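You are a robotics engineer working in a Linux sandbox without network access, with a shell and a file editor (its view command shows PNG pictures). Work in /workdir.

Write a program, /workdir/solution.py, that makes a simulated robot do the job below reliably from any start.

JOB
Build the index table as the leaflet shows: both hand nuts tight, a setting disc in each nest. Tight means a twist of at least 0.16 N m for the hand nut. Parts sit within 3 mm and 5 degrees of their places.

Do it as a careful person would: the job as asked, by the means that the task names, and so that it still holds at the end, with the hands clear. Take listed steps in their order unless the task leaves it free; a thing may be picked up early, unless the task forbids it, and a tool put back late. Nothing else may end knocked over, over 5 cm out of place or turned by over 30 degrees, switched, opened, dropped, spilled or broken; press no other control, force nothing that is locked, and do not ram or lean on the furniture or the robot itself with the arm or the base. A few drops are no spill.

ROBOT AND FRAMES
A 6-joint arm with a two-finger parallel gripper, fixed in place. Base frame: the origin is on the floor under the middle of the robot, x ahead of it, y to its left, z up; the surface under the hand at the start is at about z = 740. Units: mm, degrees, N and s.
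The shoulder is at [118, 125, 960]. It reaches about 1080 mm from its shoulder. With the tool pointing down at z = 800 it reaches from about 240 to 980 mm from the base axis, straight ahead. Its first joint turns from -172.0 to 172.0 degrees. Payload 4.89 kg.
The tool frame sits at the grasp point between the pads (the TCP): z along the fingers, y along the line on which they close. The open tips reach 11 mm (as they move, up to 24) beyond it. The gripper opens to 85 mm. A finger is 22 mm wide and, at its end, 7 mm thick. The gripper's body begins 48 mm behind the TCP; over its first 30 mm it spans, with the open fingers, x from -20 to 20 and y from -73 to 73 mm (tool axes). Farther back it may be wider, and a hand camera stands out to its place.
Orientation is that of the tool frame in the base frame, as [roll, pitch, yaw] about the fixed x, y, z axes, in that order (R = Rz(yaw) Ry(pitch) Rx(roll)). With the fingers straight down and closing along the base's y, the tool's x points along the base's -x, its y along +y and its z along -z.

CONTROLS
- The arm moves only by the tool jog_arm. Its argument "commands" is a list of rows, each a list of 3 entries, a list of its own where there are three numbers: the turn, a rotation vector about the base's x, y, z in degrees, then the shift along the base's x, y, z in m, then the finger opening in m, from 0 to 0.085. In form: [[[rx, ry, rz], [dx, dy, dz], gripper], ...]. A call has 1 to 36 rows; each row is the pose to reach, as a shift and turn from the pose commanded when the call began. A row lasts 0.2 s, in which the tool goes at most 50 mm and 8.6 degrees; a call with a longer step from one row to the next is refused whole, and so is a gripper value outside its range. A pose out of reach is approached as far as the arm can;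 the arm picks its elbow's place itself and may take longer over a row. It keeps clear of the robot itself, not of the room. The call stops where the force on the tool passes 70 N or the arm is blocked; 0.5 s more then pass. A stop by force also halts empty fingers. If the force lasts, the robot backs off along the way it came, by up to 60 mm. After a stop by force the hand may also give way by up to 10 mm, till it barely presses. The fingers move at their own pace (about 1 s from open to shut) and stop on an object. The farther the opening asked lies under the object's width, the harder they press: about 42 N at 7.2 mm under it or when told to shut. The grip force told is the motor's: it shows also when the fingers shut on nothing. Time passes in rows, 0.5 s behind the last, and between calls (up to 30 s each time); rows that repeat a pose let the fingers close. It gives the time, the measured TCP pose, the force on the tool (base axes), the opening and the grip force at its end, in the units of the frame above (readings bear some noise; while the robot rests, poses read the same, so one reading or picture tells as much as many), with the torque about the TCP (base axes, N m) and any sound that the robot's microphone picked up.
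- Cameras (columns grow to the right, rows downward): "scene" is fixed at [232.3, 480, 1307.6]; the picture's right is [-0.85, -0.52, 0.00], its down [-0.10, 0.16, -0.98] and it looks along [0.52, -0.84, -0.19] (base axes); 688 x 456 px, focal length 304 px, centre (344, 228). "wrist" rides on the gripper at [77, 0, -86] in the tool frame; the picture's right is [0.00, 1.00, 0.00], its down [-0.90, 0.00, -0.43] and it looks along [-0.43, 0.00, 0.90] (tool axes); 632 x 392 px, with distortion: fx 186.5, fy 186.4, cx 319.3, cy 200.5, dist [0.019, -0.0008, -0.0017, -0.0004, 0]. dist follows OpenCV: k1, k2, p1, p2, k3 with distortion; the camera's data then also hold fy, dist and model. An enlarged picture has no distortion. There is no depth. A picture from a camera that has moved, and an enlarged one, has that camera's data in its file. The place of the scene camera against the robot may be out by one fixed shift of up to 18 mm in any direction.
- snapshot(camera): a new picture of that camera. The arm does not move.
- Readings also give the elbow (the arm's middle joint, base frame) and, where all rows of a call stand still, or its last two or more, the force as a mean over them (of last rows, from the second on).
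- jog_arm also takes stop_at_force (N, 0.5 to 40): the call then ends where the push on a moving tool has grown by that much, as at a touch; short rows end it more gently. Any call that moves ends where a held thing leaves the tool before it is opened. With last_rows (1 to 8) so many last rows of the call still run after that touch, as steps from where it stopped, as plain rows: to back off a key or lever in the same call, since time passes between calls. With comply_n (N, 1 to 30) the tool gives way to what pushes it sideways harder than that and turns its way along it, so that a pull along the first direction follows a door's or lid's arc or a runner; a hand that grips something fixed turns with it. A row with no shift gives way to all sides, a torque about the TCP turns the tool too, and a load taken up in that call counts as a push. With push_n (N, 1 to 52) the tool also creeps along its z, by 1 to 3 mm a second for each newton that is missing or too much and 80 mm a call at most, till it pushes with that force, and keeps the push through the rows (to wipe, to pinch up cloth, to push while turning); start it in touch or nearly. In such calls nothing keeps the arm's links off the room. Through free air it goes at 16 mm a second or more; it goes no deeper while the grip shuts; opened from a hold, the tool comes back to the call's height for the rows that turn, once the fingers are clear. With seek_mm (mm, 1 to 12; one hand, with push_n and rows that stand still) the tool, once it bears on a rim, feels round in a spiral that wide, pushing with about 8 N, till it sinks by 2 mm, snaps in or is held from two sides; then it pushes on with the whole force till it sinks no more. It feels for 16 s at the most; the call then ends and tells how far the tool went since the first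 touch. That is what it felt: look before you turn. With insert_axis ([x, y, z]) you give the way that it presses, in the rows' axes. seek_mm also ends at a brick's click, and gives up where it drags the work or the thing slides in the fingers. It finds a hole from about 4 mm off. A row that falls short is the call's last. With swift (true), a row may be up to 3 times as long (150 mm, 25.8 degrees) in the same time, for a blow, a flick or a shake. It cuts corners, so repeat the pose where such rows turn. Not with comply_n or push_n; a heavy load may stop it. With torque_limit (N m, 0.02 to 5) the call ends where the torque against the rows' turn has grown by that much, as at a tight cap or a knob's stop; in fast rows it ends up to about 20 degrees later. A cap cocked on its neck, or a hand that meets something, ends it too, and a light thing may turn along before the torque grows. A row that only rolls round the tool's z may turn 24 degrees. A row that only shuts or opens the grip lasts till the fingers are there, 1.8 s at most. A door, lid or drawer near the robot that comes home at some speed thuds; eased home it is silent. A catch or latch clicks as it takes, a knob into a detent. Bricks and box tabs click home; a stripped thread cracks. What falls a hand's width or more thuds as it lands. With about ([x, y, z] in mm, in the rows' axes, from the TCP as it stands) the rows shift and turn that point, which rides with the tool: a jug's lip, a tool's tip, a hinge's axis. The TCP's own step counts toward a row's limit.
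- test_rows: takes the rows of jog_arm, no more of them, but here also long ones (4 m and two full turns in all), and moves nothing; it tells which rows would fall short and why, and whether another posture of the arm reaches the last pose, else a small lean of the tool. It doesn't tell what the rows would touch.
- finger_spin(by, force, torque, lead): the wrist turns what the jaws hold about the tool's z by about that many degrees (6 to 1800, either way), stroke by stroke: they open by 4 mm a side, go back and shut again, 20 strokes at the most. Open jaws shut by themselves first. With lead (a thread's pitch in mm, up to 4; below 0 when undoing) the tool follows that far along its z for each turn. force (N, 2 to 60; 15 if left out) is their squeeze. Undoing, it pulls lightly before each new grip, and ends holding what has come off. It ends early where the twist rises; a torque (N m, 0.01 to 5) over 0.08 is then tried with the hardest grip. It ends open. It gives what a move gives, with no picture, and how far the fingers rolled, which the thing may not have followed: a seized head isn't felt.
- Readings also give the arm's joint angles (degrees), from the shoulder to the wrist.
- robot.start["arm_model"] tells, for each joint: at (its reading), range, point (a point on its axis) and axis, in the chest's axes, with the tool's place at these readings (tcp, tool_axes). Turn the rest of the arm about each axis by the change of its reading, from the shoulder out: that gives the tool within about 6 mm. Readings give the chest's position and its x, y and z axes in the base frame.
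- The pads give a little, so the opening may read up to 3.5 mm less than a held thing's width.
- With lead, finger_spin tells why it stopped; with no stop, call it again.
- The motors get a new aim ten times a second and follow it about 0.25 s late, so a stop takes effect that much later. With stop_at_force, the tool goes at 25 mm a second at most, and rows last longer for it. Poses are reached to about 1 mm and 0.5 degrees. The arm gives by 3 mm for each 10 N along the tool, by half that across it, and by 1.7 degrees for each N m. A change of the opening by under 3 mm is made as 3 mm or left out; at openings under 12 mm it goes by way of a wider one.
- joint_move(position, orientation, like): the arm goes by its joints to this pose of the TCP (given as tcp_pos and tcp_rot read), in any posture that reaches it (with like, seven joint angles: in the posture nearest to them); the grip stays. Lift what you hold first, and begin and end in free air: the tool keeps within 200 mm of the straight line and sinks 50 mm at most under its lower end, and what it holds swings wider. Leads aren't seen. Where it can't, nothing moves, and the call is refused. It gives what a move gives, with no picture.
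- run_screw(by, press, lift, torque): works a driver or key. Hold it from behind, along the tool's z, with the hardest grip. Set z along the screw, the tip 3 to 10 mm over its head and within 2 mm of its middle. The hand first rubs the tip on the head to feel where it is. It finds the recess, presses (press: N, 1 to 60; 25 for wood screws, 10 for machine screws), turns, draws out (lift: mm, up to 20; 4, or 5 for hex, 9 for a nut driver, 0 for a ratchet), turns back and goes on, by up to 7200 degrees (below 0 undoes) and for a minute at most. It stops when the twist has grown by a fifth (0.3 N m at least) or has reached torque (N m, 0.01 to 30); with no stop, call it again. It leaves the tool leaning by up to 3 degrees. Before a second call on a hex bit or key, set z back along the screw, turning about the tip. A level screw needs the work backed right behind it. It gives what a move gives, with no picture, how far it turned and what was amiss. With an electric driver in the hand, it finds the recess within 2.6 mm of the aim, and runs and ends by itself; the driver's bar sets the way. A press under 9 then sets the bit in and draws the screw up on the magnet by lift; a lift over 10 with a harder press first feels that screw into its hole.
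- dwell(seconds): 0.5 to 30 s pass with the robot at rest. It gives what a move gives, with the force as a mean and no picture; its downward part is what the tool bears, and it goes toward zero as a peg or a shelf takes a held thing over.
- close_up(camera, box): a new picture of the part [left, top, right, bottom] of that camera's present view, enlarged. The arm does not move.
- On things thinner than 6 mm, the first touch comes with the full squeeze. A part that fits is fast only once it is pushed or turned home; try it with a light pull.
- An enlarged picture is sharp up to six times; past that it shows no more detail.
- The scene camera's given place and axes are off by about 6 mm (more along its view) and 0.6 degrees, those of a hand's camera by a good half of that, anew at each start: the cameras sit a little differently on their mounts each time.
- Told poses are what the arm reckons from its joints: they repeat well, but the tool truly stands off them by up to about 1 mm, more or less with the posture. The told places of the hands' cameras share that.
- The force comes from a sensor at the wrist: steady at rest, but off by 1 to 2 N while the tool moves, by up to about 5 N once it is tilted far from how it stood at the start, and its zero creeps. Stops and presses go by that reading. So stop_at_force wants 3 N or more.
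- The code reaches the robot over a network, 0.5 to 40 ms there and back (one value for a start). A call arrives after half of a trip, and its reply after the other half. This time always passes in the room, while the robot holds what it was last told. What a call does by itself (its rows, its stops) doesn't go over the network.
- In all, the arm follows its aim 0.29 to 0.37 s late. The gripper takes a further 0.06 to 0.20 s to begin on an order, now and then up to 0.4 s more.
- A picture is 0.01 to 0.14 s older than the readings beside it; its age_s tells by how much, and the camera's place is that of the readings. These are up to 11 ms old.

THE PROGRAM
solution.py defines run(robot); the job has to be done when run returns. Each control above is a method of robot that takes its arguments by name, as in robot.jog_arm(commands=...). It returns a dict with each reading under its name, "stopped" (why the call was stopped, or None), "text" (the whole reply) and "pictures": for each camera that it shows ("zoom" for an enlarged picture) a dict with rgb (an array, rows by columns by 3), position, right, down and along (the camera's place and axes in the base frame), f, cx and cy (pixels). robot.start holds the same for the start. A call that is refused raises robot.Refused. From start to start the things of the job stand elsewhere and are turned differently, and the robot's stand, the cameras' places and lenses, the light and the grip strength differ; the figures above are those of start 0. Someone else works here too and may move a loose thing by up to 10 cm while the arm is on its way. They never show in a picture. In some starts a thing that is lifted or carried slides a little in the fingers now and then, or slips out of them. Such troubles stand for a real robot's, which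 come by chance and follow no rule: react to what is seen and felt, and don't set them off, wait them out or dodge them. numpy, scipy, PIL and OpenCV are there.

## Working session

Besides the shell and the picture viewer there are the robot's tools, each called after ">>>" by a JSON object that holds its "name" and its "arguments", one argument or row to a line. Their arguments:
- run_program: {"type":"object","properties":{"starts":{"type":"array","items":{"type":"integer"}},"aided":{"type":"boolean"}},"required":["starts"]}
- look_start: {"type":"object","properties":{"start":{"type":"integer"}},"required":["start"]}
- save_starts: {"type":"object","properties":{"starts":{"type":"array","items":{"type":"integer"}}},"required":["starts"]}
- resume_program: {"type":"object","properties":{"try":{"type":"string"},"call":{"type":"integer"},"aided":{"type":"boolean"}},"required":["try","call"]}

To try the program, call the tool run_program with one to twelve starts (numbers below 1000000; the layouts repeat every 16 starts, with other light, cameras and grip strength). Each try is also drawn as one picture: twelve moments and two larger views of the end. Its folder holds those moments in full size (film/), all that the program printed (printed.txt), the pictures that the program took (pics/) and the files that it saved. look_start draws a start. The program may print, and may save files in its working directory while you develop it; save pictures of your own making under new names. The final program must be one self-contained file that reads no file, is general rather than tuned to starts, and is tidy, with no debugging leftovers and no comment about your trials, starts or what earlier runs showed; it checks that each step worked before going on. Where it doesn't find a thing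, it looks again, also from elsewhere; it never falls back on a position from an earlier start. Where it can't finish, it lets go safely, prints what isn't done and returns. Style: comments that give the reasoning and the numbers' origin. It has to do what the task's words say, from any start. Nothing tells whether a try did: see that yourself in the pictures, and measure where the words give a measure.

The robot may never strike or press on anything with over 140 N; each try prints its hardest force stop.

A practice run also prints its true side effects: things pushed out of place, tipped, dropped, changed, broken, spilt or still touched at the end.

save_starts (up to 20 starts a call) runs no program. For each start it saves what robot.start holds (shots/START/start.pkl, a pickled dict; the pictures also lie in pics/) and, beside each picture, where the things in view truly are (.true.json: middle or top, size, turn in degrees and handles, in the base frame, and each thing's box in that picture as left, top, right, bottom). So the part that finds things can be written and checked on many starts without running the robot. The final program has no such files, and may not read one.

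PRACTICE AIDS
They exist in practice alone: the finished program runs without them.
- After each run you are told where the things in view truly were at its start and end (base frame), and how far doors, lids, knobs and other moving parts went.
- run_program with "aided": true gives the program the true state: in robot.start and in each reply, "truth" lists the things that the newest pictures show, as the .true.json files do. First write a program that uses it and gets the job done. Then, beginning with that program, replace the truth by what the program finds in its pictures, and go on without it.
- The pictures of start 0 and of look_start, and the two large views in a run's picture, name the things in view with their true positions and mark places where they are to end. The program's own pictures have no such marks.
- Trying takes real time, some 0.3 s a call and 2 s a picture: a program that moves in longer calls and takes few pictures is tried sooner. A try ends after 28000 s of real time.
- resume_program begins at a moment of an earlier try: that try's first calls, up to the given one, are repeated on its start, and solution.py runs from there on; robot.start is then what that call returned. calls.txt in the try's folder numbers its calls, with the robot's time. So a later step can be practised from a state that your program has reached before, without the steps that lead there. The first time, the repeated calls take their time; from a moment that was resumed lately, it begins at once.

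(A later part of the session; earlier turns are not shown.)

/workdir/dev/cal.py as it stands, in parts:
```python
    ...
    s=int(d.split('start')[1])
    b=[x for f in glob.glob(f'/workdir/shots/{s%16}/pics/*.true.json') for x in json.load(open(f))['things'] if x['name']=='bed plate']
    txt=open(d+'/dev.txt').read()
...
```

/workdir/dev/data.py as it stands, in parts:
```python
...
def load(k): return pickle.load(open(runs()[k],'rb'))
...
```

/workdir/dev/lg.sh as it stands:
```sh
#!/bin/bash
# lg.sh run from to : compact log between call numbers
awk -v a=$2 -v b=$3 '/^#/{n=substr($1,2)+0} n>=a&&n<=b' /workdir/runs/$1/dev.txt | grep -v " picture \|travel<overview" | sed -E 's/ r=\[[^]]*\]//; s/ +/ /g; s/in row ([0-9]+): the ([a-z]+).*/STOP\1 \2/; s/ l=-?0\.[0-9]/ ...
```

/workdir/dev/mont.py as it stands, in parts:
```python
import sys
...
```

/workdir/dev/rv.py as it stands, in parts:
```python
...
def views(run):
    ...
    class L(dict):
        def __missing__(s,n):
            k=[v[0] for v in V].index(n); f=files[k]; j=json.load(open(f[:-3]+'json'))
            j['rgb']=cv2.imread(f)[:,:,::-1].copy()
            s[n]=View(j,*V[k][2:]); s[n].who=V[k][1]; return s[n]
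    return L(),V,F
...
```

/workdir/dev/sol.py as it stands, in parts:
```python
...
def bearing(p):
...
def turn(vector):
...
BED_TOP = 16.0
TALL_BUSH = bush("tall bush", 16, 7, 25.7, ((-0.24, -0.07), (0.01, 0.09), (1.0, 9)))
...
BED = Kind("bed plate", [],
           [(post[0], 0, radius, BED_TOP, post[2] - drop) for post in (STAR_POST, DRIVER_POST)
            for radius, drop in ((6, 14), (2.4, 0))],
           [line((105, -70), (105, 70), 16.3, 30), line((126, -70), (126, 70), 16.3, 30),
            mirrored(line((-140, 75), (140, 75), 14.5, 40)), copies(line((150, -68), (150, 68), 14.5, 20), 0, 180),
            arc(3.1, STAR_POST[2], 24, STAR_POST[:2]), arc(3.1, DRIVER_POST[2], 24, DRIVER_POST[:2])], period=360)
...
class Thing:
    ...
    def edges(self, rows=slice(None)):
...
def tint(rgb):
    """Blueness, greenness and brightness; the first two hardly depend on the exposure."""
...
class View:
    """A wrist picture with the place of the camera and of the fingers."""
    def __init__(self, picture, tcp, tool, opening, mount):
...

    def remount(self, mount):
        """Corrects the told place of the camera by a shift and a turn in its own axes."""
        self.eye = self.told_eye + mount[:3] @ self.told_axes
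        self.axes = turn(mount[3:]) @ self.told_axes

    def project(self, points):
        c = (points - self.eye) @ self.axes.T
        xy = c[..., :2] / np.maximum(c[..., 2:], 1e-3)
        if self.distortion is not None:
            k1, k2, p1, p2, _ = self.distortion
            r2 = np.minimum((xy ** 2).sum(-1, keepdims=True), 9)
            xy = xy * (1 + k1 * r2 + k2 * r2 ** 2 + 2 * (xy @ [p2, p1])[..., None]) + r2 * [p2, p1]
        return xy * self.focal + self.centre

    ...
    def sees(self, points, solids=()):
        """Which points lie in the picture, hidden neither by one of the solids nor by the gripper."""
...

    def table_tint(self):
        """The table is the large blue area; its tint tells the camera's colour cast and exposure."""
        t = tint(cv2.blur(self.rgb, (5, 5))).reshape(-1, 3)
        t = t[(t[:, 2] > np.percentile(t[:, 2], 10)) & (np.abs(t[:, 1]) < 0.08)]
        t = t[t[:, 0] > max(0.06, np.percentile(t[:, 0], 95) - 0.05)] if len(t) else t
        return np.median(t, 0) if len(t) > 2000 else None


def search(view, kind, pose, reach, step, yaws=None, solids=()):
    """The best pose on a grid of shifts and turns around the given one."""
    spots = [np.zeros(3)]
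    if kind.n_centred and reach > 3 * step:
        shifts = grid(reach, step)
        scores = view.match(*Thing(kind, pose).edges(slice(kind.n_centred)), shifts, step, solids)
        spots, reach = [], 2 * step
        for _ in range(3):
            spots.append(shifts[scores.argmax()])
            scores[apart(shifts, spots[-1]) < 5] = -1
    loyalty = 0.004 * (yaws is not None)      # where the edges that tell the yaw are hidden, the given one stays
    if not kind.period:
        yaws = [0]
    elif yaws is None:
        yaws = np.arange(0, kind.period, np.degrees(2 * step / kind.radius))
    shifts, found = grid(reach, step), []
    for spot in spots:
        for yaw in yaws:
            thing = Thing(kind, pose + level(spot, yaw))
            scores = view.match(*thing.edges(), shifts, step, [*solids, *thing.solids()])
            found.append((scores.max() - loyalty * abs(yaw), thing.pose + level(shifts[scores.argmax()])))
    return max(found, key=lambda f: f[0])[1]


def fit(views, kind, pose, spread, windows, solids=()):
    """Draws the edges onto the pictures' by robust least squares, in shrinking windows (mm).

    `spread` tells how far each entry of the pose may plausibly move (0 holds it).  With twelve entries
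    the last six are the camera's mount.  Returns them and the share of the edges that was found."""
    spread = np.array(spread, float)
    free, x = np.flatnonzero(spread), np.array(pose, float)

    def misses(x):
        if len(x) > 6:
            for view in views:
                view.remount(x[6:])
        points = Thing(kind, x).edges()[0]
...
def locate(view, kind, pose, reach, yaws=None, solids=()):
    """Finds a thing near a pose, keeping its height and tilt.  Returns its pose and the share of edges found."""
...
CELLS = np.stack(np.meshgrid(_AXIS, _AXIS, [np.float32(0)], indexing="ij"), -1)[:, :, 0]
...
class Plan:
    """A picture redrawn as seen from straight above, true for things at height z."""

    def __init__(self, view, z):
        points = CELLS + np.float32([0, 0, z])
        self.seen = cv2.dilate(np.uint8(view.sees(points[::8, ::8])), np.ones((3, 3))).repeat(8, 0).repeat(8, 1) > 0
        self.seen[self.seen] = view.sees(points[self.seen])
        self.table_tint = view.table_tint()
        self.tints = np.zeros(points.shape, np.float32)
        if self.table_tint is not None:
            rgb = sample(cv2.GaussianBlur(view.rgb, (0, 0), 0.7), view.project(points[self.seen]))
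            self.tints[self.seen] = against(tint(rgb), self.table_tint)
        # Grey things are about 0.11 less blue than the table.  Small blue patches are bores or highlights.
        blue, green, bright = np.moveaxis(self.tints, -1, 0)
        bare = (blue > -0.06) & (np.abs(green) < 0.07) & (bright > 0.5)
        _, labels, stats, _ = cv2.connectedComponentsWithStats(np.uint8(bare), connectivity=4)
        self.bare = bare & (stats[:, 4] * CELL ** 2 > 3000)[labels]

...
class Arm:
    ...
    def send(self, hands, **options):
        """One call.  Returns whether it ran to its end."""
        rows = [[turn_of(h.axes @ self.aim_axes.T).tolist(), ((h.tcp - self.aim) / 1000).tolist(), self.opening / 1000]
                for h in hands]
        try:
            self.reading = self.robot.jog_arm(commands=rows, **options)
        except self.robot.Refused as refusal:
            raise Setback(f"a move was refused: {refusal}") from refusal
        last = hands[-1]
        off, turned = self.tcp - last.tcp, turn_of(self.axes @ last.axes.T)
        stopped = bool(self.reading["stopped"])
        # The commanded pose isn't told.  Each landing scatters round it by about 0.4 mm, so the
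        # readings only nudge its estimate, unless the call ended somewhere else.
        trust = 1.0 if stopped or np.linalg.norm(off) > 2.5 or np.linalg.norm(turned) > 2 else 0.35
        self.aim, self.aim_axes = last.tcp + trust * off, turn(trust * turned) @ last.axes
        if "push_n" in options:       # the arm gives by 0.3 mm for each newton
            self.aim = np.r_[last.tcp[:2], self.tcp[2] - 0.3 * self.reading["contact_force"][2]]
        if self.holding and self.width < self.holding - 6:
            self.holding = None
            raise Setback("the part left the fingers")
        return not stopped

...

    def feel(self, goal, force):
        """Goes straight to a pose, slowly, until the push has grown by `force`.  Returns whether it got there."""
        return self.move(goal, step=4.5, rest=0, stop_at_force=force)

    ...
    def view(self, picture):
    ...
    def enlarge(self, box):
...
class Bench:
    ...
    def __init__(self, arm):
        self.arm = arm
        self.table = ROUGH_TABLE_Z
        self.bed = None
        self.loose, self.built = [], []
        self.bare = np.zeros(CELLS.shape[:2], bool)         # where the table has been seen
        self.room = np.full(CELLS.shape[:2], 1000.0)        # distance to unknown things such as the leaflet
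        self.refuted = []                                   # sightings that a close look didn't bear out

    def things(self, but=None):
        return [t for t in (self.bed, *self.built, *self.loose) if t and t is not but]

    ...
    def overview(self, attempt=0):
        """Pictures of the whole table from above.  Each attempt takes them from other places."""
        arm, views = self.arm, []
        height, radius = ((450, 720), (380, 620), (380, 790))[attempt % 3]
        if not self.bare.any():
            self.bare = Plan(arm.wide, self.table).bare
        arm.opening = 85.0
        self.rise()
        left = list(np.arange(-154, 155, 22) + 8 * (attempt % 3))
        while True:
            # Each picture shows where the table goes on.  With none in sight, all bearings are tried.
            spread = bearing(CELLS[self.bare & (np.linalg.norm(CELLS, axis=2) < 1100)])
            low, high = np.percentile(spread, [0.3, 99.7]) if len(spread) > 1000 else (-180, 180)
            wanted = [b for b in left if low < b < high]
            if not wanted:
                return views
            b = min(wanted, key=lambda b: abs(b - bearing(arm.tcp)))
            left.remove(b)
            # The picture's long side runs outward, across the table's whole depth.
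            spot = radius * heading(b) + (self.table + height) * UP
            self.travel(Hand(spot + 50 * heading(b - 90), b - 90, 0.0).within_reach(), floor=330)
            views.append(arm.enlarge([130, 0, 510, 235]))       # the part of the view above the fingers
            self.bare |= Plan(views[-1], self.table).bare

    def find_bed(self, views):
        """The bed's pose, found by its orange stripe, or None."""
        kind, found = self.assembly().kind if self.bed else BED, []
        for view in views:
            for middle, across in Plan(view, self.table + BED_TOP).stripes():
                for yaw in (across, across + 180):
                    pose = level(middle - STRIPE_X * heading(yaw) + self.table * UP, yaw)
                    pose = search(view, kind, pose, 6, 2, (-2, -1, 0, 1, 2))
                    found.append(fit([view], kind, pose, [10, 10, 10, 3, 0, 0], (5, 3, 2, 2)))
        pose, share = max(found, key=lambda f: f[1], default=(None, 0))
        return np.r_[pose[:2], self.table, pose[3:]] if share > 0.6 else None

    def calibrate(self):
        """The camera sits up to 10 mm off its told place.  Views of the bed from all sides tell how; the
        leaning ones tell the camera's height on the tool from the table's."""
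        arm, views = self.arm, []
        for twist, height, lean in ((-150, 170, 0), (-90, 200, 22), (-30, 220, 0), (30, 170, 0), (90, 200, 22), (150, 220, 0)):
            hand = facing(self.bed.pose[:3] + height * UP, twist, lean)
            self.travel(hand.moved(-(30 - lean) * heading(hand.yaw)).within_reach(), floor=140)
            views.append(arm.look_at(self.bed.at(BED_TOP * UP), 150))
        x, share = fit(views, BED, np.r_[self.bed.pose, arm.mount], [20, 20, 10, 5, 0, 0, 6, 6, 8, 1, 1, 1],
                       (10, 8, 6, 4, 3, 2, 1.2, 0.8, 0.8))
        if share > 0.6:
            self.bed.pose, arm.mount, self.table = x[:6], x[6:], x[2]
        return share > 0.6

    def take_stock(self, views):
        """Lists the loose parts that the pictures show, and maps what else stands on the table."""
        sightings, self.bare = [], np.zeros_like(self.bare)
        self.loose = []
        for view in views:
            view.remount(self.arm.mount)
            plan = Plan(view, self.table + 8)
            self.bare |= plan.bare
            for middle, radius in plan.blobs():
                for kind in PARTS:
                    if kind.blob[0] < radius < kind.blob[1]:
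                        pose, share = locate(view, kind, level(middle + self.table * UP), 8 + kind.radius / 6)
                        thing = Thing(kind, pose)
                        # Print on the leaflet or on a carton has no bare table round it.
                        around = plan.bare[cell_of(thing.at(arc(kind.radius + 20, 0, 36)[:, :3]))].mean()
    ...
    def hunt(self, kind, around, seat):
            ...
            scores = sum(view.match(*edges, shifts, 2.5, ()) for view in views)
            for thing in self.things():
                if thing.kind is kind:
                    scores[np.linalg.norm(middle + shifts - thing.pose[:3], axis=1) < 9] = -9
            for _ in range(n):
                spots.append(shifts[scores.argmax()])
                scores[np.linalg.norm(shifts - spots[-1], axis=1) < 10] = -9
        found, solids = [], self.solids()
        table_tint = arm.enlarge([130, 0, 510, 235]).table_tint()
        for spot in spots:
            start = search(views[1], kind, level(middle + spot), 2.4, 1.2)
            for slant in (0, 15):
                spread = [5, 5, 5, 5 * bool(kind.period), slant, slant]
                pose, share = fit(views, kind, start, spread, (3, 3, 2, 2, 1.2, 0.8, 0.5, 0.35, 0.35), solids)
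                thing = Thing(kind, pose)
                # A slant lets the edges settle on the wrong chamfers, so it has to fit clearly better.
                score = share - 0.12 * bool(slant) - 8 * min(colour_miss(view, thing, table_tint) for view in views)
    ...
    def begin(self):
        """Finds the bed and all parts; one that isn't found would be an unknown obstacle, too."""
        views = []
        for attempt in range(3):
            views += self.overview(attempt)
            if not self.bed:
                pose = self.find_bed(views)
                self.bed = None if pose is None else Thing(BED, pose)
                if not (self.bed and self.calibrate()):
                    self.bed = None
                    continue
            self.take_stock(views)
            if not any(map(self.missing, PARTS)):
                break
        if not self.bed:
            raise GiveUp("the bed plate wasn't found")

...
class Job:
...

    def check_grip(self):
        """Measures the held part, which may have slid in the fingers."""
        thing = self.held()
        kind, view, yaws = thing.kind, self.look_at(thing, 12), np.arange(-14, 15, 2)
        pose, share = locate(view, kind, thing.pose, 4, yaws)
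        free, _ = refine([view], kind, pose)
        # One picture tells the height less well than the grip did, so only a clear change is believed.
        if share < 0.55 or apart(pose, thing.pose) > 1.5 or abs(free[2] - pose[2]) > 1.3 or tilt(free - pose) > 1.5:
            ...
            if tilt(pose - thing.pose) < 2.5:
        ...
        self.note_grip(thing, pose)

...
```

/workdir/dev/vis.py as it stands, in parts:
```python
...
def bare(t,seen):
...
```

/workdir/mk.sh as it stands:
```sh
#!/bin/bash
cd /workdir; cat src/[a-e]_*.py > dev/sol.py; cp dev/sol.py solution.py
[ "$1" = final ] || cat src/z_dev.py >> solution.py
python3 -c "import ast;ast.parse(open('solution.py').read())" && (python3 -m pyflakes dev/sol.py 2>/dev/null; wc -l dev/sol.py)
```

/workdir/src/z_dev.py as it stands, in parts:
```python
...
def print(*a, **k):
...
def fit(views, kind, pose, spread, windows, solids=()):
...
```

```bash
cd /workdir; sed -n 30,36p runs/019_start23/calls.txt | cut -c1-150; cat > solution.py <<'E'
import numpy as np
def show(tag,r):
    print(tag,r['time_s'],r['tcp_pos'],r['tcp_rot'],r['contact_force'],r['wrist_torque'],r['gripper_width'],r['stopped'])
    print('   ',[l for l in r['text'].split('\n') if ':' not in l[:16] or 'seek' in l or 'felt' in l][:3])
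def run(robot):
    r=robot.start; show('start',r)
    z=[0,0,0]
    for k in range(3):
        r=robot.jog_arm(commands=[[z,z,0.0]]*3,push_n=6,seek_mm=5); show('seek',r)
        if r['tcp_pos'][2]<800: break
    r=robot.jog_arm(commands=[[z,[0,0,.004*k],0.0] for k in range(1,10)],comply_n=2); show('up',r)
    r=robot.jog_arm(commands=[[z,[0,0,-.004*k],0.0] for k in range(1,9)],comply_n=2,stop_at_force=8); show('down',r)
E
```

```text
30 52.9 s close_up
31 54.1 s jog_arm
32 55.3 s jog_arm
33 56.2 s jog_arm
34 57.2 s jog_arm
35 58.4 s jog_arm
36 59.2 s jog_arm
```

>>> {"name": "resume_program", "arguments": {
  "try": "019_start23",
  "call": 31
}}

```text
start 23: the program ran to its end; ended at 73 s after 4 calls; force stops 0; side effects: it tall is still touched; picture: runs/020_start23/film.png
truly, at the start (base frame, mm): bed plate middle [437.0, -552.0, 788.0], turned -159.0 degrees; short bush middle [322.0, -400.0, 745.0], turned 156.0 degrees; tall bush middle [408.0, -353.0, 748.0], turned 51.0 degrees; driver wheel middle [140.0, -650.0, 759.0], turned -128.0 degrees; star wheel middle [249.0, -766.0, 755.0], turned -43.0 degrees; toothed pulley middle [291.0, -451.0, 750.0], turned -124.0 degrees; dial plate middle [557.0, -243.0, 753.0], turned 48.0 degrees; disc nest middle [861.0, -410.0, 748.0], turned 98.0 degrees; setting disc middle [106.0, -870.0, 746.0], turned 40.0 degrees; disc nest middle [637.0, -426.0, 748.0], turned -115.0 degrees; setting disc middle [-8.0, -773.0, 746.0], turned 26.0 degrees; disc nest middle [756.0, -345.0, 748.0], turned -28.0 degrees; setting disc middle [435.0, -917.0, 746.0], turned 149.0 degrees; disc nest middle [862.0, -248.0, 748.0], turned -79.0 degrees; setting disc middle [172.0, -913.0, 746.0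], turned -66.0 degrees; hand nut middle [179.0, -518.0, 750.0], turned 89.0 degrees
truly, at the end (base frame, mm): bed plate middle [437.0, -552.0, 788.0], turned -159.0 degrees; short bush middle [322.0, -400.0, 745.0], turned 156.0 degrees; tall bush middle [489.0, -533.0, 769.0], turned 41.0 degrees; driver wheel middle [140.0, -650.0, 759.0], turned -128.0 degrees; star wheel middle [249.0, -766.0, 755.0], turned -43.0 degrees; toothed pulley middle [291.0, -451.0, 750.0], turned -124.0 degrees; dial plate middle [557.0, -243.0, 753.0], turned 48.0 degrees; disc nest middle [861.0, -410.0, 748.0], turned 98.0 degrees; setting disc middle [106.0, -870.0, 746.0], turned 40.0 degrees; disc nest middle [637.0, -426.0, 748.0], turned -115.0 degrees; disc nest middle [756.0, -345.0, 748.0], turned -28.0 degrees; setting disc middle [435.0, -917.0, 746.0], turned 149.0 degrees; disc nest middle [862.0, -248.0, 748.0], turned -79.0 degrees; setting disc middle [172.0, -913.0, 746.0], turned -66.0 degrees; hand nut middle [179.0, -518.0, 750.0], turned 89.0 degrees; hand nut middle [247.0, -494.0, 750.0], turned 130.0 degrees
start 54.1 [485.0, -535.4, 871.1] [-179.8, 0.0, 111.4] [-0.1, -0.3, 0.1] [0.05, -0.01, 0.0] 24.8 None
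    ["joints allow a turn about the tool's z of: [170.0, -180.0]"]
seek 58.0 [485.9, -534.9, 854.7] [179.9, 0.1, 111.4] [1.1, -0.7, -0.2] [0.12, 0.13, 0.01] 24.8 stopped in row 3: it sank and bears again, or is held from two sides; the commanded pose is now the measured one
    ["joints allow a turn about the tool's z of: [170.0, -180.0]", 'the tool went since the first touch: [0.1, 0.6, -11.7]', 'stopped in row 3: it sank and bears again, or is held from two sides; the commanded pose is now the measured one']
seek 68.1 [487.6, -533.4, 789.0] [179.9, 0.3, 111.4] [0.4, -0.7, 0.7] [0.1, 0.06, 0.0] 24.8 stopped in row 3: it sank and bears again, or is held from two sides; the commanded pose is now the measured one
    ["joints allow a turn about the tool's z of: [170.0, -180.0]", 'the tool went since the first touch: [1.5, 1.3, -65.3]', 'stopped in row 3: it sank and bears again, or is held from two sides; the commanded pose is now the measured one']
up 70.5 [487.9, -533.3, 825.1] [179.9, 0.4, 111.4] [-0.2, 0.1, -0.3] [0.0, -0.03, -0.02] 24.8 None
    ["joints allow a turn about the tool's z of: [170.0, -180.0]"]
down 72.8 [487.9, -533.3, 792.3] [179.9, 0.4, 111.4] [0.8, 0.2, 0.1] [-0.03, 0.11, 0.0] 24.8 None
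    ["joints allow a turn about the tool's z of: [170.0, -180.0]"]
```

```bash
cd /workdir; grep "travel" runs/019_start31/dev.txt | cut -c1-75; python3 dev/mont.py pics/a.png 4 0.6 runs/019_start31/pics/000_wrist.png runs/019_start31/pics/*_zoom.png runs/019_start31/pics/000_scene.png
```

```text
#1 t=3.4 travel<overview n=13 p=[ 247.4 -678.3 1190.2] y=-156.0 l=0.0 e=[ 0
#3 t=6.5 travel<overview n=11 p=[ -25.1 -721.1 1189.1] y=-178.0 l=0.0 e=[-0
#5 t=10.9 travel<overview n=18 p=[ 483.5 -536.1 1189.9] y=-134.0 l=0.0 e=[ 
#7 t=13.9 travel<overview n=11 p=[ 648.4 -315.6 1190.4] y=-112.0 l=0.0 e=[-
#9 t=16.9 travel<overview n=11 p=[ 720.1  -49.9 1189.9] y=-90.0 l=0.0 e=[ 0
#11 t=19.9 travel<overview n=11 p=[ 686.2  223.1 1190. ] y=-68.0 l=0.0 e=[-
#13 t=22.9 travel<overview n=11 p=[ 553.1  464.  1190.2] y=-46.0 l=0.0 e=[ 
#15 t=25.9 travel<overview n=11 p=[ 338.4  636.7 1189.6] y=-24.0 l=0.0 e=[-
#17 t=28.9 travel<overview n=11 p=[  74.8  718.  1189.9] y=-2.0 l=0.0 e=[-0
#19 t=31.9 travel<overview n=11 p=[-199.1  693.3 1189.6] y=20.0 l=0.0 e=[ 0
#21 t=36.7 travel<calibrate n=36 p=[-16.4 348.8 910. ] y=-83.3 l=0.0 e=[-37
#22 t=36.7 travel<calibrate n=7 p=[-16.4 348.8 910. ] y=-97.0 l=0.0 e=[-445
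```

View /workdir/pics/a.png

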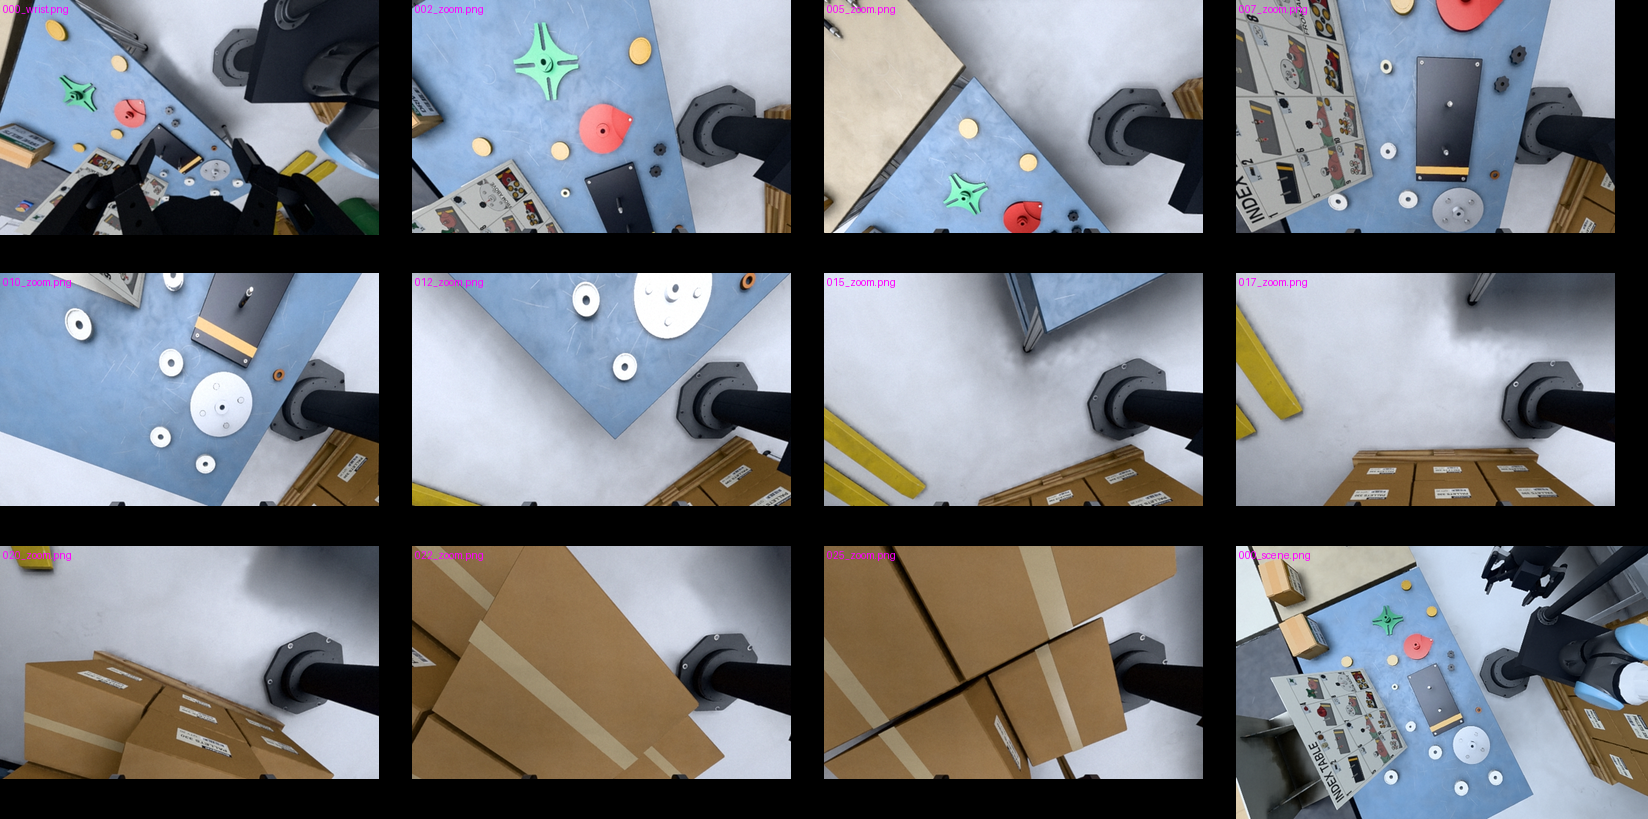

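```bash
cd /workdir/dev; cat > t5.py <<'E'
from rv import *
for d in sorted(glob.glob('/workdir/runs/01[79]_start*')):
    j=json.load(open(d+'/pics/000_wrist.json')); j['rgb']=cv2.imread(d+'/pics/000_wrist.png')[:,:,::-1].copy()
    w=View(j,np.zeros(3),np.eye(3),85,np.zeros(6)).table_tint()
    L,V,F=views(d[14:])
    t=[L[v[0]].table_tint() for v in V if v[1]=='overview<begin']
    print(d[18:],'%.3f'%w[0],' '.join('  -  ' if a is None else '%.3f'%a[0] for a in t))
E
python3 t5.py; cat > t6.py <<'E'
exec(open('t4.py').read().split('for d in')[0])
import re
d='/workdir/runs/017_start15'
x0=np.array(re.search(r'fit calibrate bed plate q=(\S+) x \[(.*?)\]',open(d+'/dev.txt').read())[2].split(),float)
L,V,F=views(d[14:]); vs=[L[v[0]] for v in V if v[1]=='calibrate<begin']; print(len(vs),x0)
x=np.r_[x0,0,0]
for w in (3,2,1.2,.8,.8,.8):
    x,q=fit(vs,BED,x,[20,20,10,5,0,0,6,6,8,1,1,1,.5,.5],(w,)); print(w,x,q)
E
python3 t6.py
```

```text
start0 0.077 0.085 0.091 0.081 0.077 0.076
start1 0.069 0.069 0.069 0.078 0.079 0.070 0.064   -  
start10 0.076 0.092 0.081 0.081 0.081 0.092
start11 0.112 0.126 0.131 0.117 0.119 0.121
start12 0.075 0.084 0.075 0.075 0.087
start13 0.067 0.074 0.078 0.068 0.067 0.076 0.068 0.069 0.073
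start14 0.091 0.097 0.097 0.095 0.109 0.103 0.097 0.092 0.105
start15 0.066 0.066 0.068 0.068 0.067 0.063   -  
start4 0.073 0.084 0.084 0.074 0.072 0.084
start7 0.083 0.077 0.079 0.080 0.086 0.075 0.070
start8 0.068 0.068 0.068 0.074 0.075
start9 0.077 0.081 0.079 0.090 0.095 0.088 0.074
start17 0.096 0.101 0.093 0.093 0.092
start23 0.094 0.088 0.088 0.085 0.097
start24 0.083 0.089 0.079 0.077 0.070 0.081
start25 0.101 0.088 0.087 0.088 0.100
start26 0.083 0.096 0.101 0.088 0.087 0.088
start27 0.103 0.115 0.104 0.105 0.105 0.108
start28 0.094 0.102 0.093 0.095 0.109 0.100
start29 0.084 0.098 0.097 0.085 0.083
start30 0.093 0.096 0.096 0.094 0.111 0.102
start31 0.129 0.125 0.123 0.134 0.136 0.122 0.116 0.072 0.068   -     -  
6 [ 426.74 -520.36  741.01   44.28    0.      0.     -3.2    -1.21    4.54   -0.      0.17    0.38]
3 [ 426.16 -520.06  742.18   44.15    0.      0.     -1.57    0.18    0.53   -0.13    0.22    0.2     0.15    0.13] 0.5348284
2 [ 426.62 -520.13  741.85   44.22    0.      0.     -2.74   -0.2     1.03   -0.1     0.04    0.26    0.11    0.01] 0.6086908
1.2 [ 426.86 -520.29  741.69   44.16    0.      0.     -2.91   -0.05    0.96   -0.13   -0.      0.19    0.08   -0.04] 0.6421868
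0.8 [ 426.88 -520.6   741.73   44.14    0.      0.     -2.82   -0.22    0.74   -0.09    0.      0.18    0.     -0.05] 0.64811945
0.8 [ 426.88 -520.71  741.67   44.14    0.      0.     -2.86   -0.25    0.79   -0.09   -0.      0.17   -0.03   -0.05] 0.6475988
0.8 [ 426.85 -520.76  741.57   44.13    0.      0.     -2.86   -0.23    0.92   -0.1     0.      0.16   -0.04   -0.05] 0.6458352
```

```bash
cd /workdir; cat > dev/ed.py <<'E'
def sub(p,old,new):
    s=open(p).read(); assert s.count(old)==1,(p,old,s.count(old)); open(p,'w').write(s.replace(old,new))
def block(p,a,b,new):
    s=open(p).read(); i=s.index(a); j=s.index(b,i); open(p,'w').write(s[:i]+new+s[j:])
S,V,A,D,J,Z=['/workdir/src/'+n+'.py' for n in ('a_shapes','b_vision','c_arm','d_bench','e_job','z_dev')]
E
PYTHONPATH=dev python3 - <<'E'
from ed import *
block(V,"    def remount(self, mount):","    def project",'''    def remount(self, mount):
        """Corrects the told place of the camera: a shift and a turn in its own axes, and a tilt of the
        whole hand about the base's x and y, which the joints' readings miss by up to half a degree."""
        droop = turn([*mount[6:], 0])
        self.eye = self.tcp + droop @ (self.told_eye + mount[:3] @ self.told_axes - self.tcp)
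        self.axes = turn(mount[3:6]) @ self.told_axes @ droop.T

''')
sub(V,'''With twelve entries
    the last six are the camera's mount.''','''Entries past the
    sixth are the camera's mount.''')
block(V,"    def table_tint(self):","def search(",'''    def table_tint(self, blueness=None):
        """The table's tint, which tells the camera's colour cast and exposure, or None if it isn't in view.
        Unless its blueness is known, it is taken to be the bluest large area."""
        t = tint(cv2.blur(self.rgb, (5, 5))).reshape(-1, 3)
        t = t[(t[:, 2] > np.percentile(t[:, 2], 10)) & (np.abs(t[:, 1]) < 0.08)]
        if blueness is None:
            blueness = np.percentile(t[:, 0], 93)
        t = t[np.abs(t[:, 0] - blueness) < 0.03]       # the floor is at least 0.05 less blue, even in shadow
        return np.median(t, 0) if len(t) > 4000 else None


''')
sub(V,"    def __init__(self, view, z):","    def __init__(self, view, z, blueness):")
sub(V,"view.table_tint()","view.table_tint(blueness)")
sub(A,"np.zeros(6)","np.zeros(8)")
sub(A,'''        stopped = bool(self.reading["stopped"])
''','''        giving = "push_n" in options or "comply_n" in options
        stopped = bool(self.reading["stopped"]) or (np.linalg.norm(off) > 10 and not giving)       # or it fell short
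''')
sub(A,'''trust = 1.0 if stopped or np.linalg.norm(off) > 2.5 or np.linalg.norm(turned) > 2 else 0.35''',
 '''trust = 1.0 if stopped or "comply_n" in options or np.linalg.norm(off) > 2.5 or np.linalg.norm(turned) > 2 else 0.35''')
sub(A,'''        if "push_n" in options:  ''','''        if "push_n" in options and not stopped:  ''')
sub(A,'''    def feel(self, goal, force):
''','''    def feel(self, goal, force, **options):
''')
sub(A,"stop_at_force=force)","stop_at_force=force, **options)")
sub(D,'''        self.bed = None
        self.loose,''','''        self.blueness = arm.wide.table_tint()[0]            # the hand starts over the table
        self.bed = None
        self.loose,''')
sub(D,"self.bare = np.zeros(CELLS.shape[:2], bool)         # where","self.bare = self.plan(arm.wide, 0).bare             # where")
sub(D,'''    def things(self, but=None):''','''    def plan(self, view, height):
        return Plan(view, self.table + height, self.blueness)

    def things(self, but=None):''')
sub(D,'''        if not self.bare.any():
            self.bare = Plan(arm.wide, self.table).bare
''','')
block(D,"            # Each picture shows where","            wanted = ",'''            # Each picture shows where the table goes on.  The hand stays over it, as the room is unknown.
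            spread = bearing(CELLS[self.bare & (np.linalg.norm(CELLS, axis=2) < 1100)])
            low, high = np.percentile(spread, [0.3, 99.7]) if len(spread) > 1000 else bearing(arm.tcp) + np.array([-12, 12])
''')
sub(D,"Plan(views[-1], self.table).bare","self.plan(views[-1], 0).bare")
sub(D,"Plan(view, self.table + BED_TOP)","self.plan(view, BED_TOP)")
sub(D,"Plan(view, self.table + 8)","self.plan(view, 8)")
sub(D,"arm.enlarge([130, 0, 510, 235]).table_tint()","arm.enlarge([130, 0, 510, 235]).table_tint(self.blueness)")
sub(D,"    def calibrate(self):","    def calibrate(self, overviews):")
sub(D,"self.calibrate()","self.calibrate(views)")
block(D,"        x, share = fit(views, BED, np.r_[self.bed.pose, arm.mount]","    def take_stock",'''        views += [view for view in overviews if view.sees(self.bed.edges()[0]).mean() > 0.7]
        x, share = fit(views, BED, np.r_[self.bed.pose, arm.mount], [20, 20, 10, 5, 0, 0, 6, 6, 8, 1, 1, 1, 0.5, 0.5],
                       (10, 8, 6, 4, 3, 2, 1.2, 0.8, 0.8))
        if share > 0.7:
            self.bed.pose, arm.mount, self.table = x[:6], x[6:], x[2]
        return share > 0.7

''')
E
./mk.sh; cd dev; sed -i 's/s\[n\]=View(j,\*V\[k\]\[2:\])/s[n]=View(j,*V[k][2:5],np.r_[V[k][5],0,0][:8])/' rv.py; cat > t4.py <<'E'
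from rv import *
import sol,re
for d in sorted(glob.glob('/workdir/runs/01[79]_start*'),key=lambda d:int(d.split('start')[1])%16):
    s=int(d.split('start')[1])
    b=[x for f in glob.glob(f'/workdir/shots/{s%16}/pics/*.true.json') for x in json.load(open(f))['things'] if x['name']=='bed plate'][0]
    L,V,F=views(d[14:])
    j=json.load(open(d+'/pics/000_wrist.json')); j['rgb']=cv2.imread(d+'/pics/000_wrist.png')[:,:,::-1].copy()
    w=View(j,np.zeros(3),np.eye(3),85,np.zeros(8)).table_tint()[0]
    ov=[L[v[0]] for v in V if v[1]=='overview<begin']
    tt=' '.join('-' if a is None else '%.0f'%(1000*(a[0]-w)) for a in [o.table_tint(w) for o in ov])
    c=[f for f in F if f[1]=='bed plate']
    if not c: print(d[14:],'%.3f'%w,tt); continue
    p0=np.r_[c[0][2],0,0]
    vs=[L[v[0]] for v in V if v[1]=='calibrate<begin']
    vs+=[v for v in ov if v.sees(Thing(BED,p0).edges()[0]).mean()>.7]
    x,q=fit(vs,BED,p0,[20,20,10,5,0,0,6,6,8,1,1,1,.5,.5],(10,8,6,4,3,2,1.2,.8,.8))
    # lateral offset of the held bush, which should be nil
    g=[f for f in F if f[1]=='tall bush' and L[f[0]].who.startswith('check_grip')][0]
    v=L[g[0]]; v.remount(x[6:]); p,_=locate(v,TALL_BUSH,g[2],4)
    print(d[14:],len(vs),'%.2f'%q,'err',x[:2]-b['centre'][:2],'z %.1f'%x[2],'E',x[12:],'lat %.2f'%((p[:3]-v.tcp)@v.tool[:,1]),'| %.3f'%w,tt)
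E
python3 t4.py
```

```text
1358 dev/sol.py
017_start0 7 0.89 err [0.21 0.43] z 740.7 E [0.02 0.08] lat 0.29 | 0.076 7 11 1 -1 -4
019_start17 8 0.88 err [-0.4   0.24] z 740.3 E [0.12 0.03] lat 0.05 | 0.096 4 -3 -3 -4
017_start1 8 0.85 err [-0.1   0.88] z 740.3 E [0.18 0.04] lat 0.47 | 0.064 -2 -5 -1 11 0 -6 -
017_start4 7 0.87 err [-0.23  0.76] z 740.9 E [0.02 0.04] lat -0.23 | 0.072 11 10 0 -1 11
017_start7 8 0.88 err [-0.16  0.32] z 740.8 E [0.   0.01] lat -0.05 | 0.083 -8 -4 -4 2 -10 -14
019_start23 8 0.84 err [-0.88 -0.08] z 741.1 E [ 0.48 -0.18] lat 0.34 | 0.095 -6 -7 -9 2
017_start8 7 0.84 err [-0.16 -0.1 ] z 740.9 E [0.05 0.18] lat 0.42 | 0.057 1 -2 0 13
019_start24 7 0.90 err [-0.19 -0.74] z 740.8 E [0.1  0.08] lat 0.36 | 0.082 6 -5 -6 -15 -3
017_start9 7 0.81 err [-0.4  -0.25] z 740.5 E [0.06 0.18] lat 0.22 | 0.077 3 2 7 16 10 -3
019_start25 7 0.90 err [ 0.77 -0.04] z 741.1 E [0.04 0.06] lat 0.58 | 0.102 -12 -13 -9 -1
017_start10 8 0.81 err [0.23 0.57] z 740.3 E [0.1  0.05] lat 0.16 | 0.076 15 4 4 5 15
019_start26 8 0.81 err [ 0.48 -0.97] z 740.7 E [0.16 0.04] lat -0.33 | 0.082 13 18 5 5 6
019_start27 8 0.87 err [0.26 0.46] z 741.1 E [ 0.04 -0.11] lat -0.10 | 0.104 11 -1 1 2 4
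017_start11 8 0.81 err [-0.3   0.91] z 740.1 E [0.09 0.01] lat -0.05 | 0.113 12 15 2 5 8
019_start28 8 0.85 err [ 0.   -0.51] z 740.8 E [0.23 0.13] lat -0.03 | 0.094 4 -2 -0 13 5
017_start12 8 0.84 err [-0.65 -0.44] z 741.0 E [0.09 0.09] lat -0.21 | 0.075 7 -1 -1 12
019_start29 7 0.84 err [ 0.41 -0.38] z 740.4 E [0.03 0.04] lat -0.15 | 0.084 14 12 1 -1
017_start13 8 0.85 err [0.57 0.19] z 740.6 E [ 0.07 -0.05] lat 0.01 | 0.063 7 3 -4 -2 5 -2 -2 2
019_start30 7 0.85 err [0.15 0.55] z 740.6 E [0.15 0.09] lat 0.31 | 0.094 1 1 0 16 8
017_start14 8 0.76 err [0.22 0.26] z 740.2 E [0.07 0.11] lat 0.13 | 0.091 4 6 4 17 11 5 1 14
017_start15 7 0.91 err [-0.26  0.07] z 740.9 E [0.13 0.01] lat -0.08 | 0.052 -5 -5 -1 3 -7 -11
019_start31 0.131 -6 -8 3 5 -8 -13 - - - -
```

```bash
cd /workdir; grep "travel<overview" runs/017_start14/dev.txt | head -8| cut -c1-75; python3 dev/mont.py pics/a.png 8 0.38 $(ls runs/017_start14/pics/*_zoom.png | head -8) $(ls runs/017_start13/pics/*_zoom.png | head -8)
```

```text
#1 t=3.6 travel<overview n=14 p=[ 483.  -535.5 1189.9] y=-134.0 l=0.0 e=[-0
#3 t=6.5 travel<overview n=11 p=[ 247.1 -678.  1190.2] y=-156.0 l=0.0 e=[-0
#5 t=9.4 travel<overview n=11 p=[ -25.  -721.1 1189.8] y=-178.0 l=0.0 e=[-0
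#7 t=15.0 travel<overview n=24 p=[ 649.1 -316.3 1189.6] y=-112.0 l=0.0 e=[ 
#21 t=43.5 travel<overview n=22 p=[ 451.4 -411.5 1080.6] y=112.7 l=0.0 e=[0
#22 t=47.9 travel<overview n=19 p=[ 472.4 -404.2 1119.4] y=-126.0 l=0.0 e=[
#24 t=50.6 travel<overview n=10 p=[ 286.2 -552.4 1120. ] y=-148.0 l=0.0 e=[
#26 t=53.3 travel<overview n=10 p=[  58.5 -619.4 1119.4] y=-170.0 l=0.0 e=[
```

View /workdir/pics/a.png

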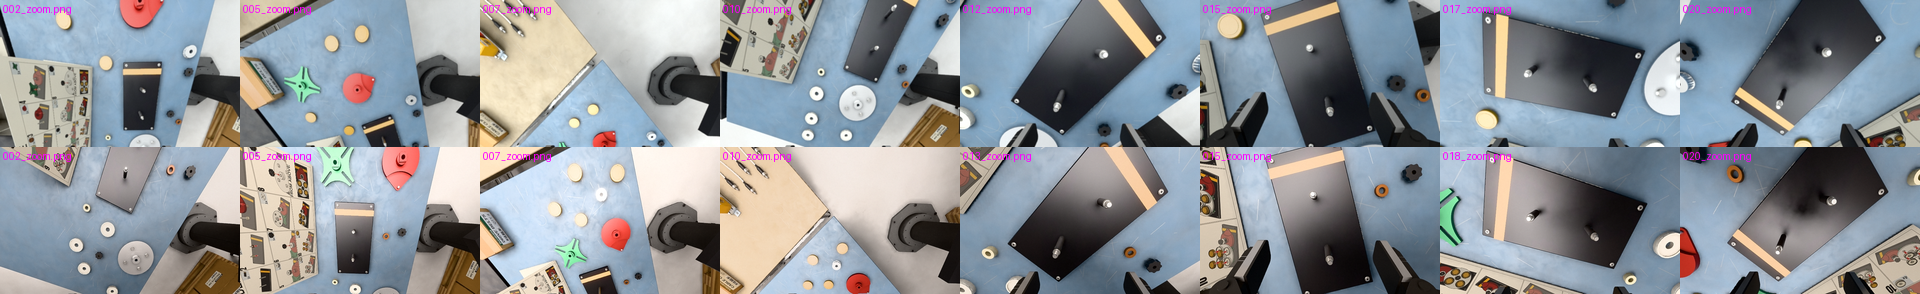

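```bash
cd /workdir; dev/lg.sh 019_start25 22 28; echo; grep -n "dial plate" runs/019_start25/dev.txt | grep -v stock | head -8 | cut -c1-160; dev/lg.sh 019_start25 258 275 | grep -v "thread_on<put_on"; echo; grep -n "key_pulley" runs/019_start26/dev.txt | sed -E 's/ r=\[[^]]*\]//; s/ +/ /g' | cut -c1-140 | head -28
```

```text
#22 travel<pick n=5 p=[ 485. -267.8 812.3] y=135.0 e=[0. 0.2 0.2] F=[0.6, -0.1, 0.7] T=[0.03, 0.07, 0.0] w=85.2 
 locate pick tall bush q=0.86 x [ 486.07 -267.49 741.14 0. 0. 0. ] d [1.08 0.49 0. 0. ]
#24 pick<put_on n=4 p=[ 485.9 -267.8 793.1] y=135.0 e=[-0.2 -0.3 0.2] F=[0.7, -0.5, -0.2] T=[0.09, 0.12, -0.01] w=44.5 
#25 pick<put_on n=5 p=[ 486. -267.6 772. ] y=135.0 e=[-0.1 -0.1 0.1] F=[0.6, -0.3, 0.3] T=[0.04, 0.1, 0.01] w=44.5 
 locate pick tall bush q=0.06 x [ 479.82 -272.24 741.14 0. 0. 0. ] d [-6.25 -4.75 0. 0. ]
>>> tall bush: the tall bush isn't between the fingers
#27 set_opening<let_go n=1 p=[ 486. -267.6 772. ] y=135.0 e=[-0. -0.1 0.1] F=[0.7, -0.2, 0.6] T=[0.02, 0.11, 0.0] w=44.5 
#28 rise<let_go n=3 p=[ 485.9 -267.1 891.3] y=134.9 e=[-0.1 0.5 0.2] F=[1.2, -0.8, -0.3] T=[0.12, 0.18, -0.02] w=44.5 

322:   locate pick dial plate q=0.78 x [ 667.43 -231.7   741.14  135.85    0.      0.  ] d [ 0.18  0.86  0.   87.67]
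326:   locate pick dial plate q=0.76 x [ 667.33 -231.41  741.14  135.86    0.      0.  ] d [-0.11  0.29  0.    0.01]
332:   locate check_grip dial plate q=0.76 x [ 520.5  -408.68  851.64  143.41   -0.05   -0.09] d [0.46 0.48 0.   0.15]
333:   refine check_grip dial plate q=0.76 x [ 520.53 -408.65  852.04  143.41   -0.12   -0.4 ] d [ 0.02  0.03  0.41  0.   -0.08 -0.31]
367:>>> dial plate: the dial plate didn't go on
385:   locate pick dial plate q=0.81 x [ 635.45 -222.99  741.14  150.61    0.      0.  ] d [-0.33  1.01  0.   87.05]
389:   locate pick dial plate q=0.78 x [ 635.57 -223.08  741.14  150.58    0.      0.  ] d [ 0.12 -0.1   0.   -0.04]
395:   locate check_grip dial plate q=0.78 x [ 520.33 -408.81  852.44  143.41   -0.      0.  ] d [ 0.32  0.58  0.   -0.07]
#258 pick<put_on n=7 p=[ 667.5 -231.7 774.9] y=143.3 e=[ 0.1 0. -0.2] F=[0.8, -0.9, 0.4] T=[0.13, 0.12, -0.04] w=53.2 
 locate pick dial plate q=0.76 x [ 667.33 -231.41 741.14 135.86 0. 0. ] d [-0.11 0.29 0. 0.01]
#260 set_opening<pick n=1 p=[ 667.4 -231.9 775. ] y=143.3 e=[-0.1 -0.2 -0. ] F=[1.0, -0.9, 0.9] T=[0.02, 0.22, -0.13] w=35.2 
#261 travel<carry n=16 p=[ 520.3 -409.3 885.5] y=150.5 e=[ 0.2 -0.3 -0.5] F=[0.8, 0.1, -4.8] T=[0.01, 0.12, -0.04] w=35.2 
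 fit check_work assembly q=0.94 x [ 486.91 -453.65 741.14 233.25 0. 0. ] d [ 0.09 -0.76 0. 0.06 0. 0. ]
 locate check_grip dial plate q=0.76 x [ 520.5 -408.68 851.64 143.41 -0.05 -0.09] d [0.46 0.48 0. 0.15]
 refine check_grip dial plate q=0.76 x [ 520.53 -408.65 852.04 143.41 -0.12 -0.4 ] d [ 0.02 0.03 0.41 0. -0.08 -0.31]
#265 lower<thread_on n=11 p=[ 520.2 -410. 848. ] y=150.4 e=[ 0.5 0.2 18.5] F=[1.0, 0.1, -4.7] T=[-0.01, 0.15, -0.03] w=35.2 STOP9 force
#268 lower<thread_on n=5 p=[ 518.5 -409.6 848.5] y=150.4 e=[-0. -0. 19.] F=[2.1, 1.6, -5.8] T=[0.09, 0.03, -0.02] w=34.5 STOP3 force
#271 lower<thread_on n=5 p=[ 520.8 -410.9 851.2] y=150.4 e=[ 0. -0. 21.7] F=[0.3, 0.4, -2.9] T=[0.03, 0.11, -0.01] w=34.5 STOP3 force
#274 lower<thread_on n=6 p=[ 518.9 -411.5 851.1] y=150.4 e=[-0.1 -0.1 21.6] F=[0.6, -0.3, -3.2] T=[0.08, 0.09, -0.03] w=34.5 STOP3 force
```

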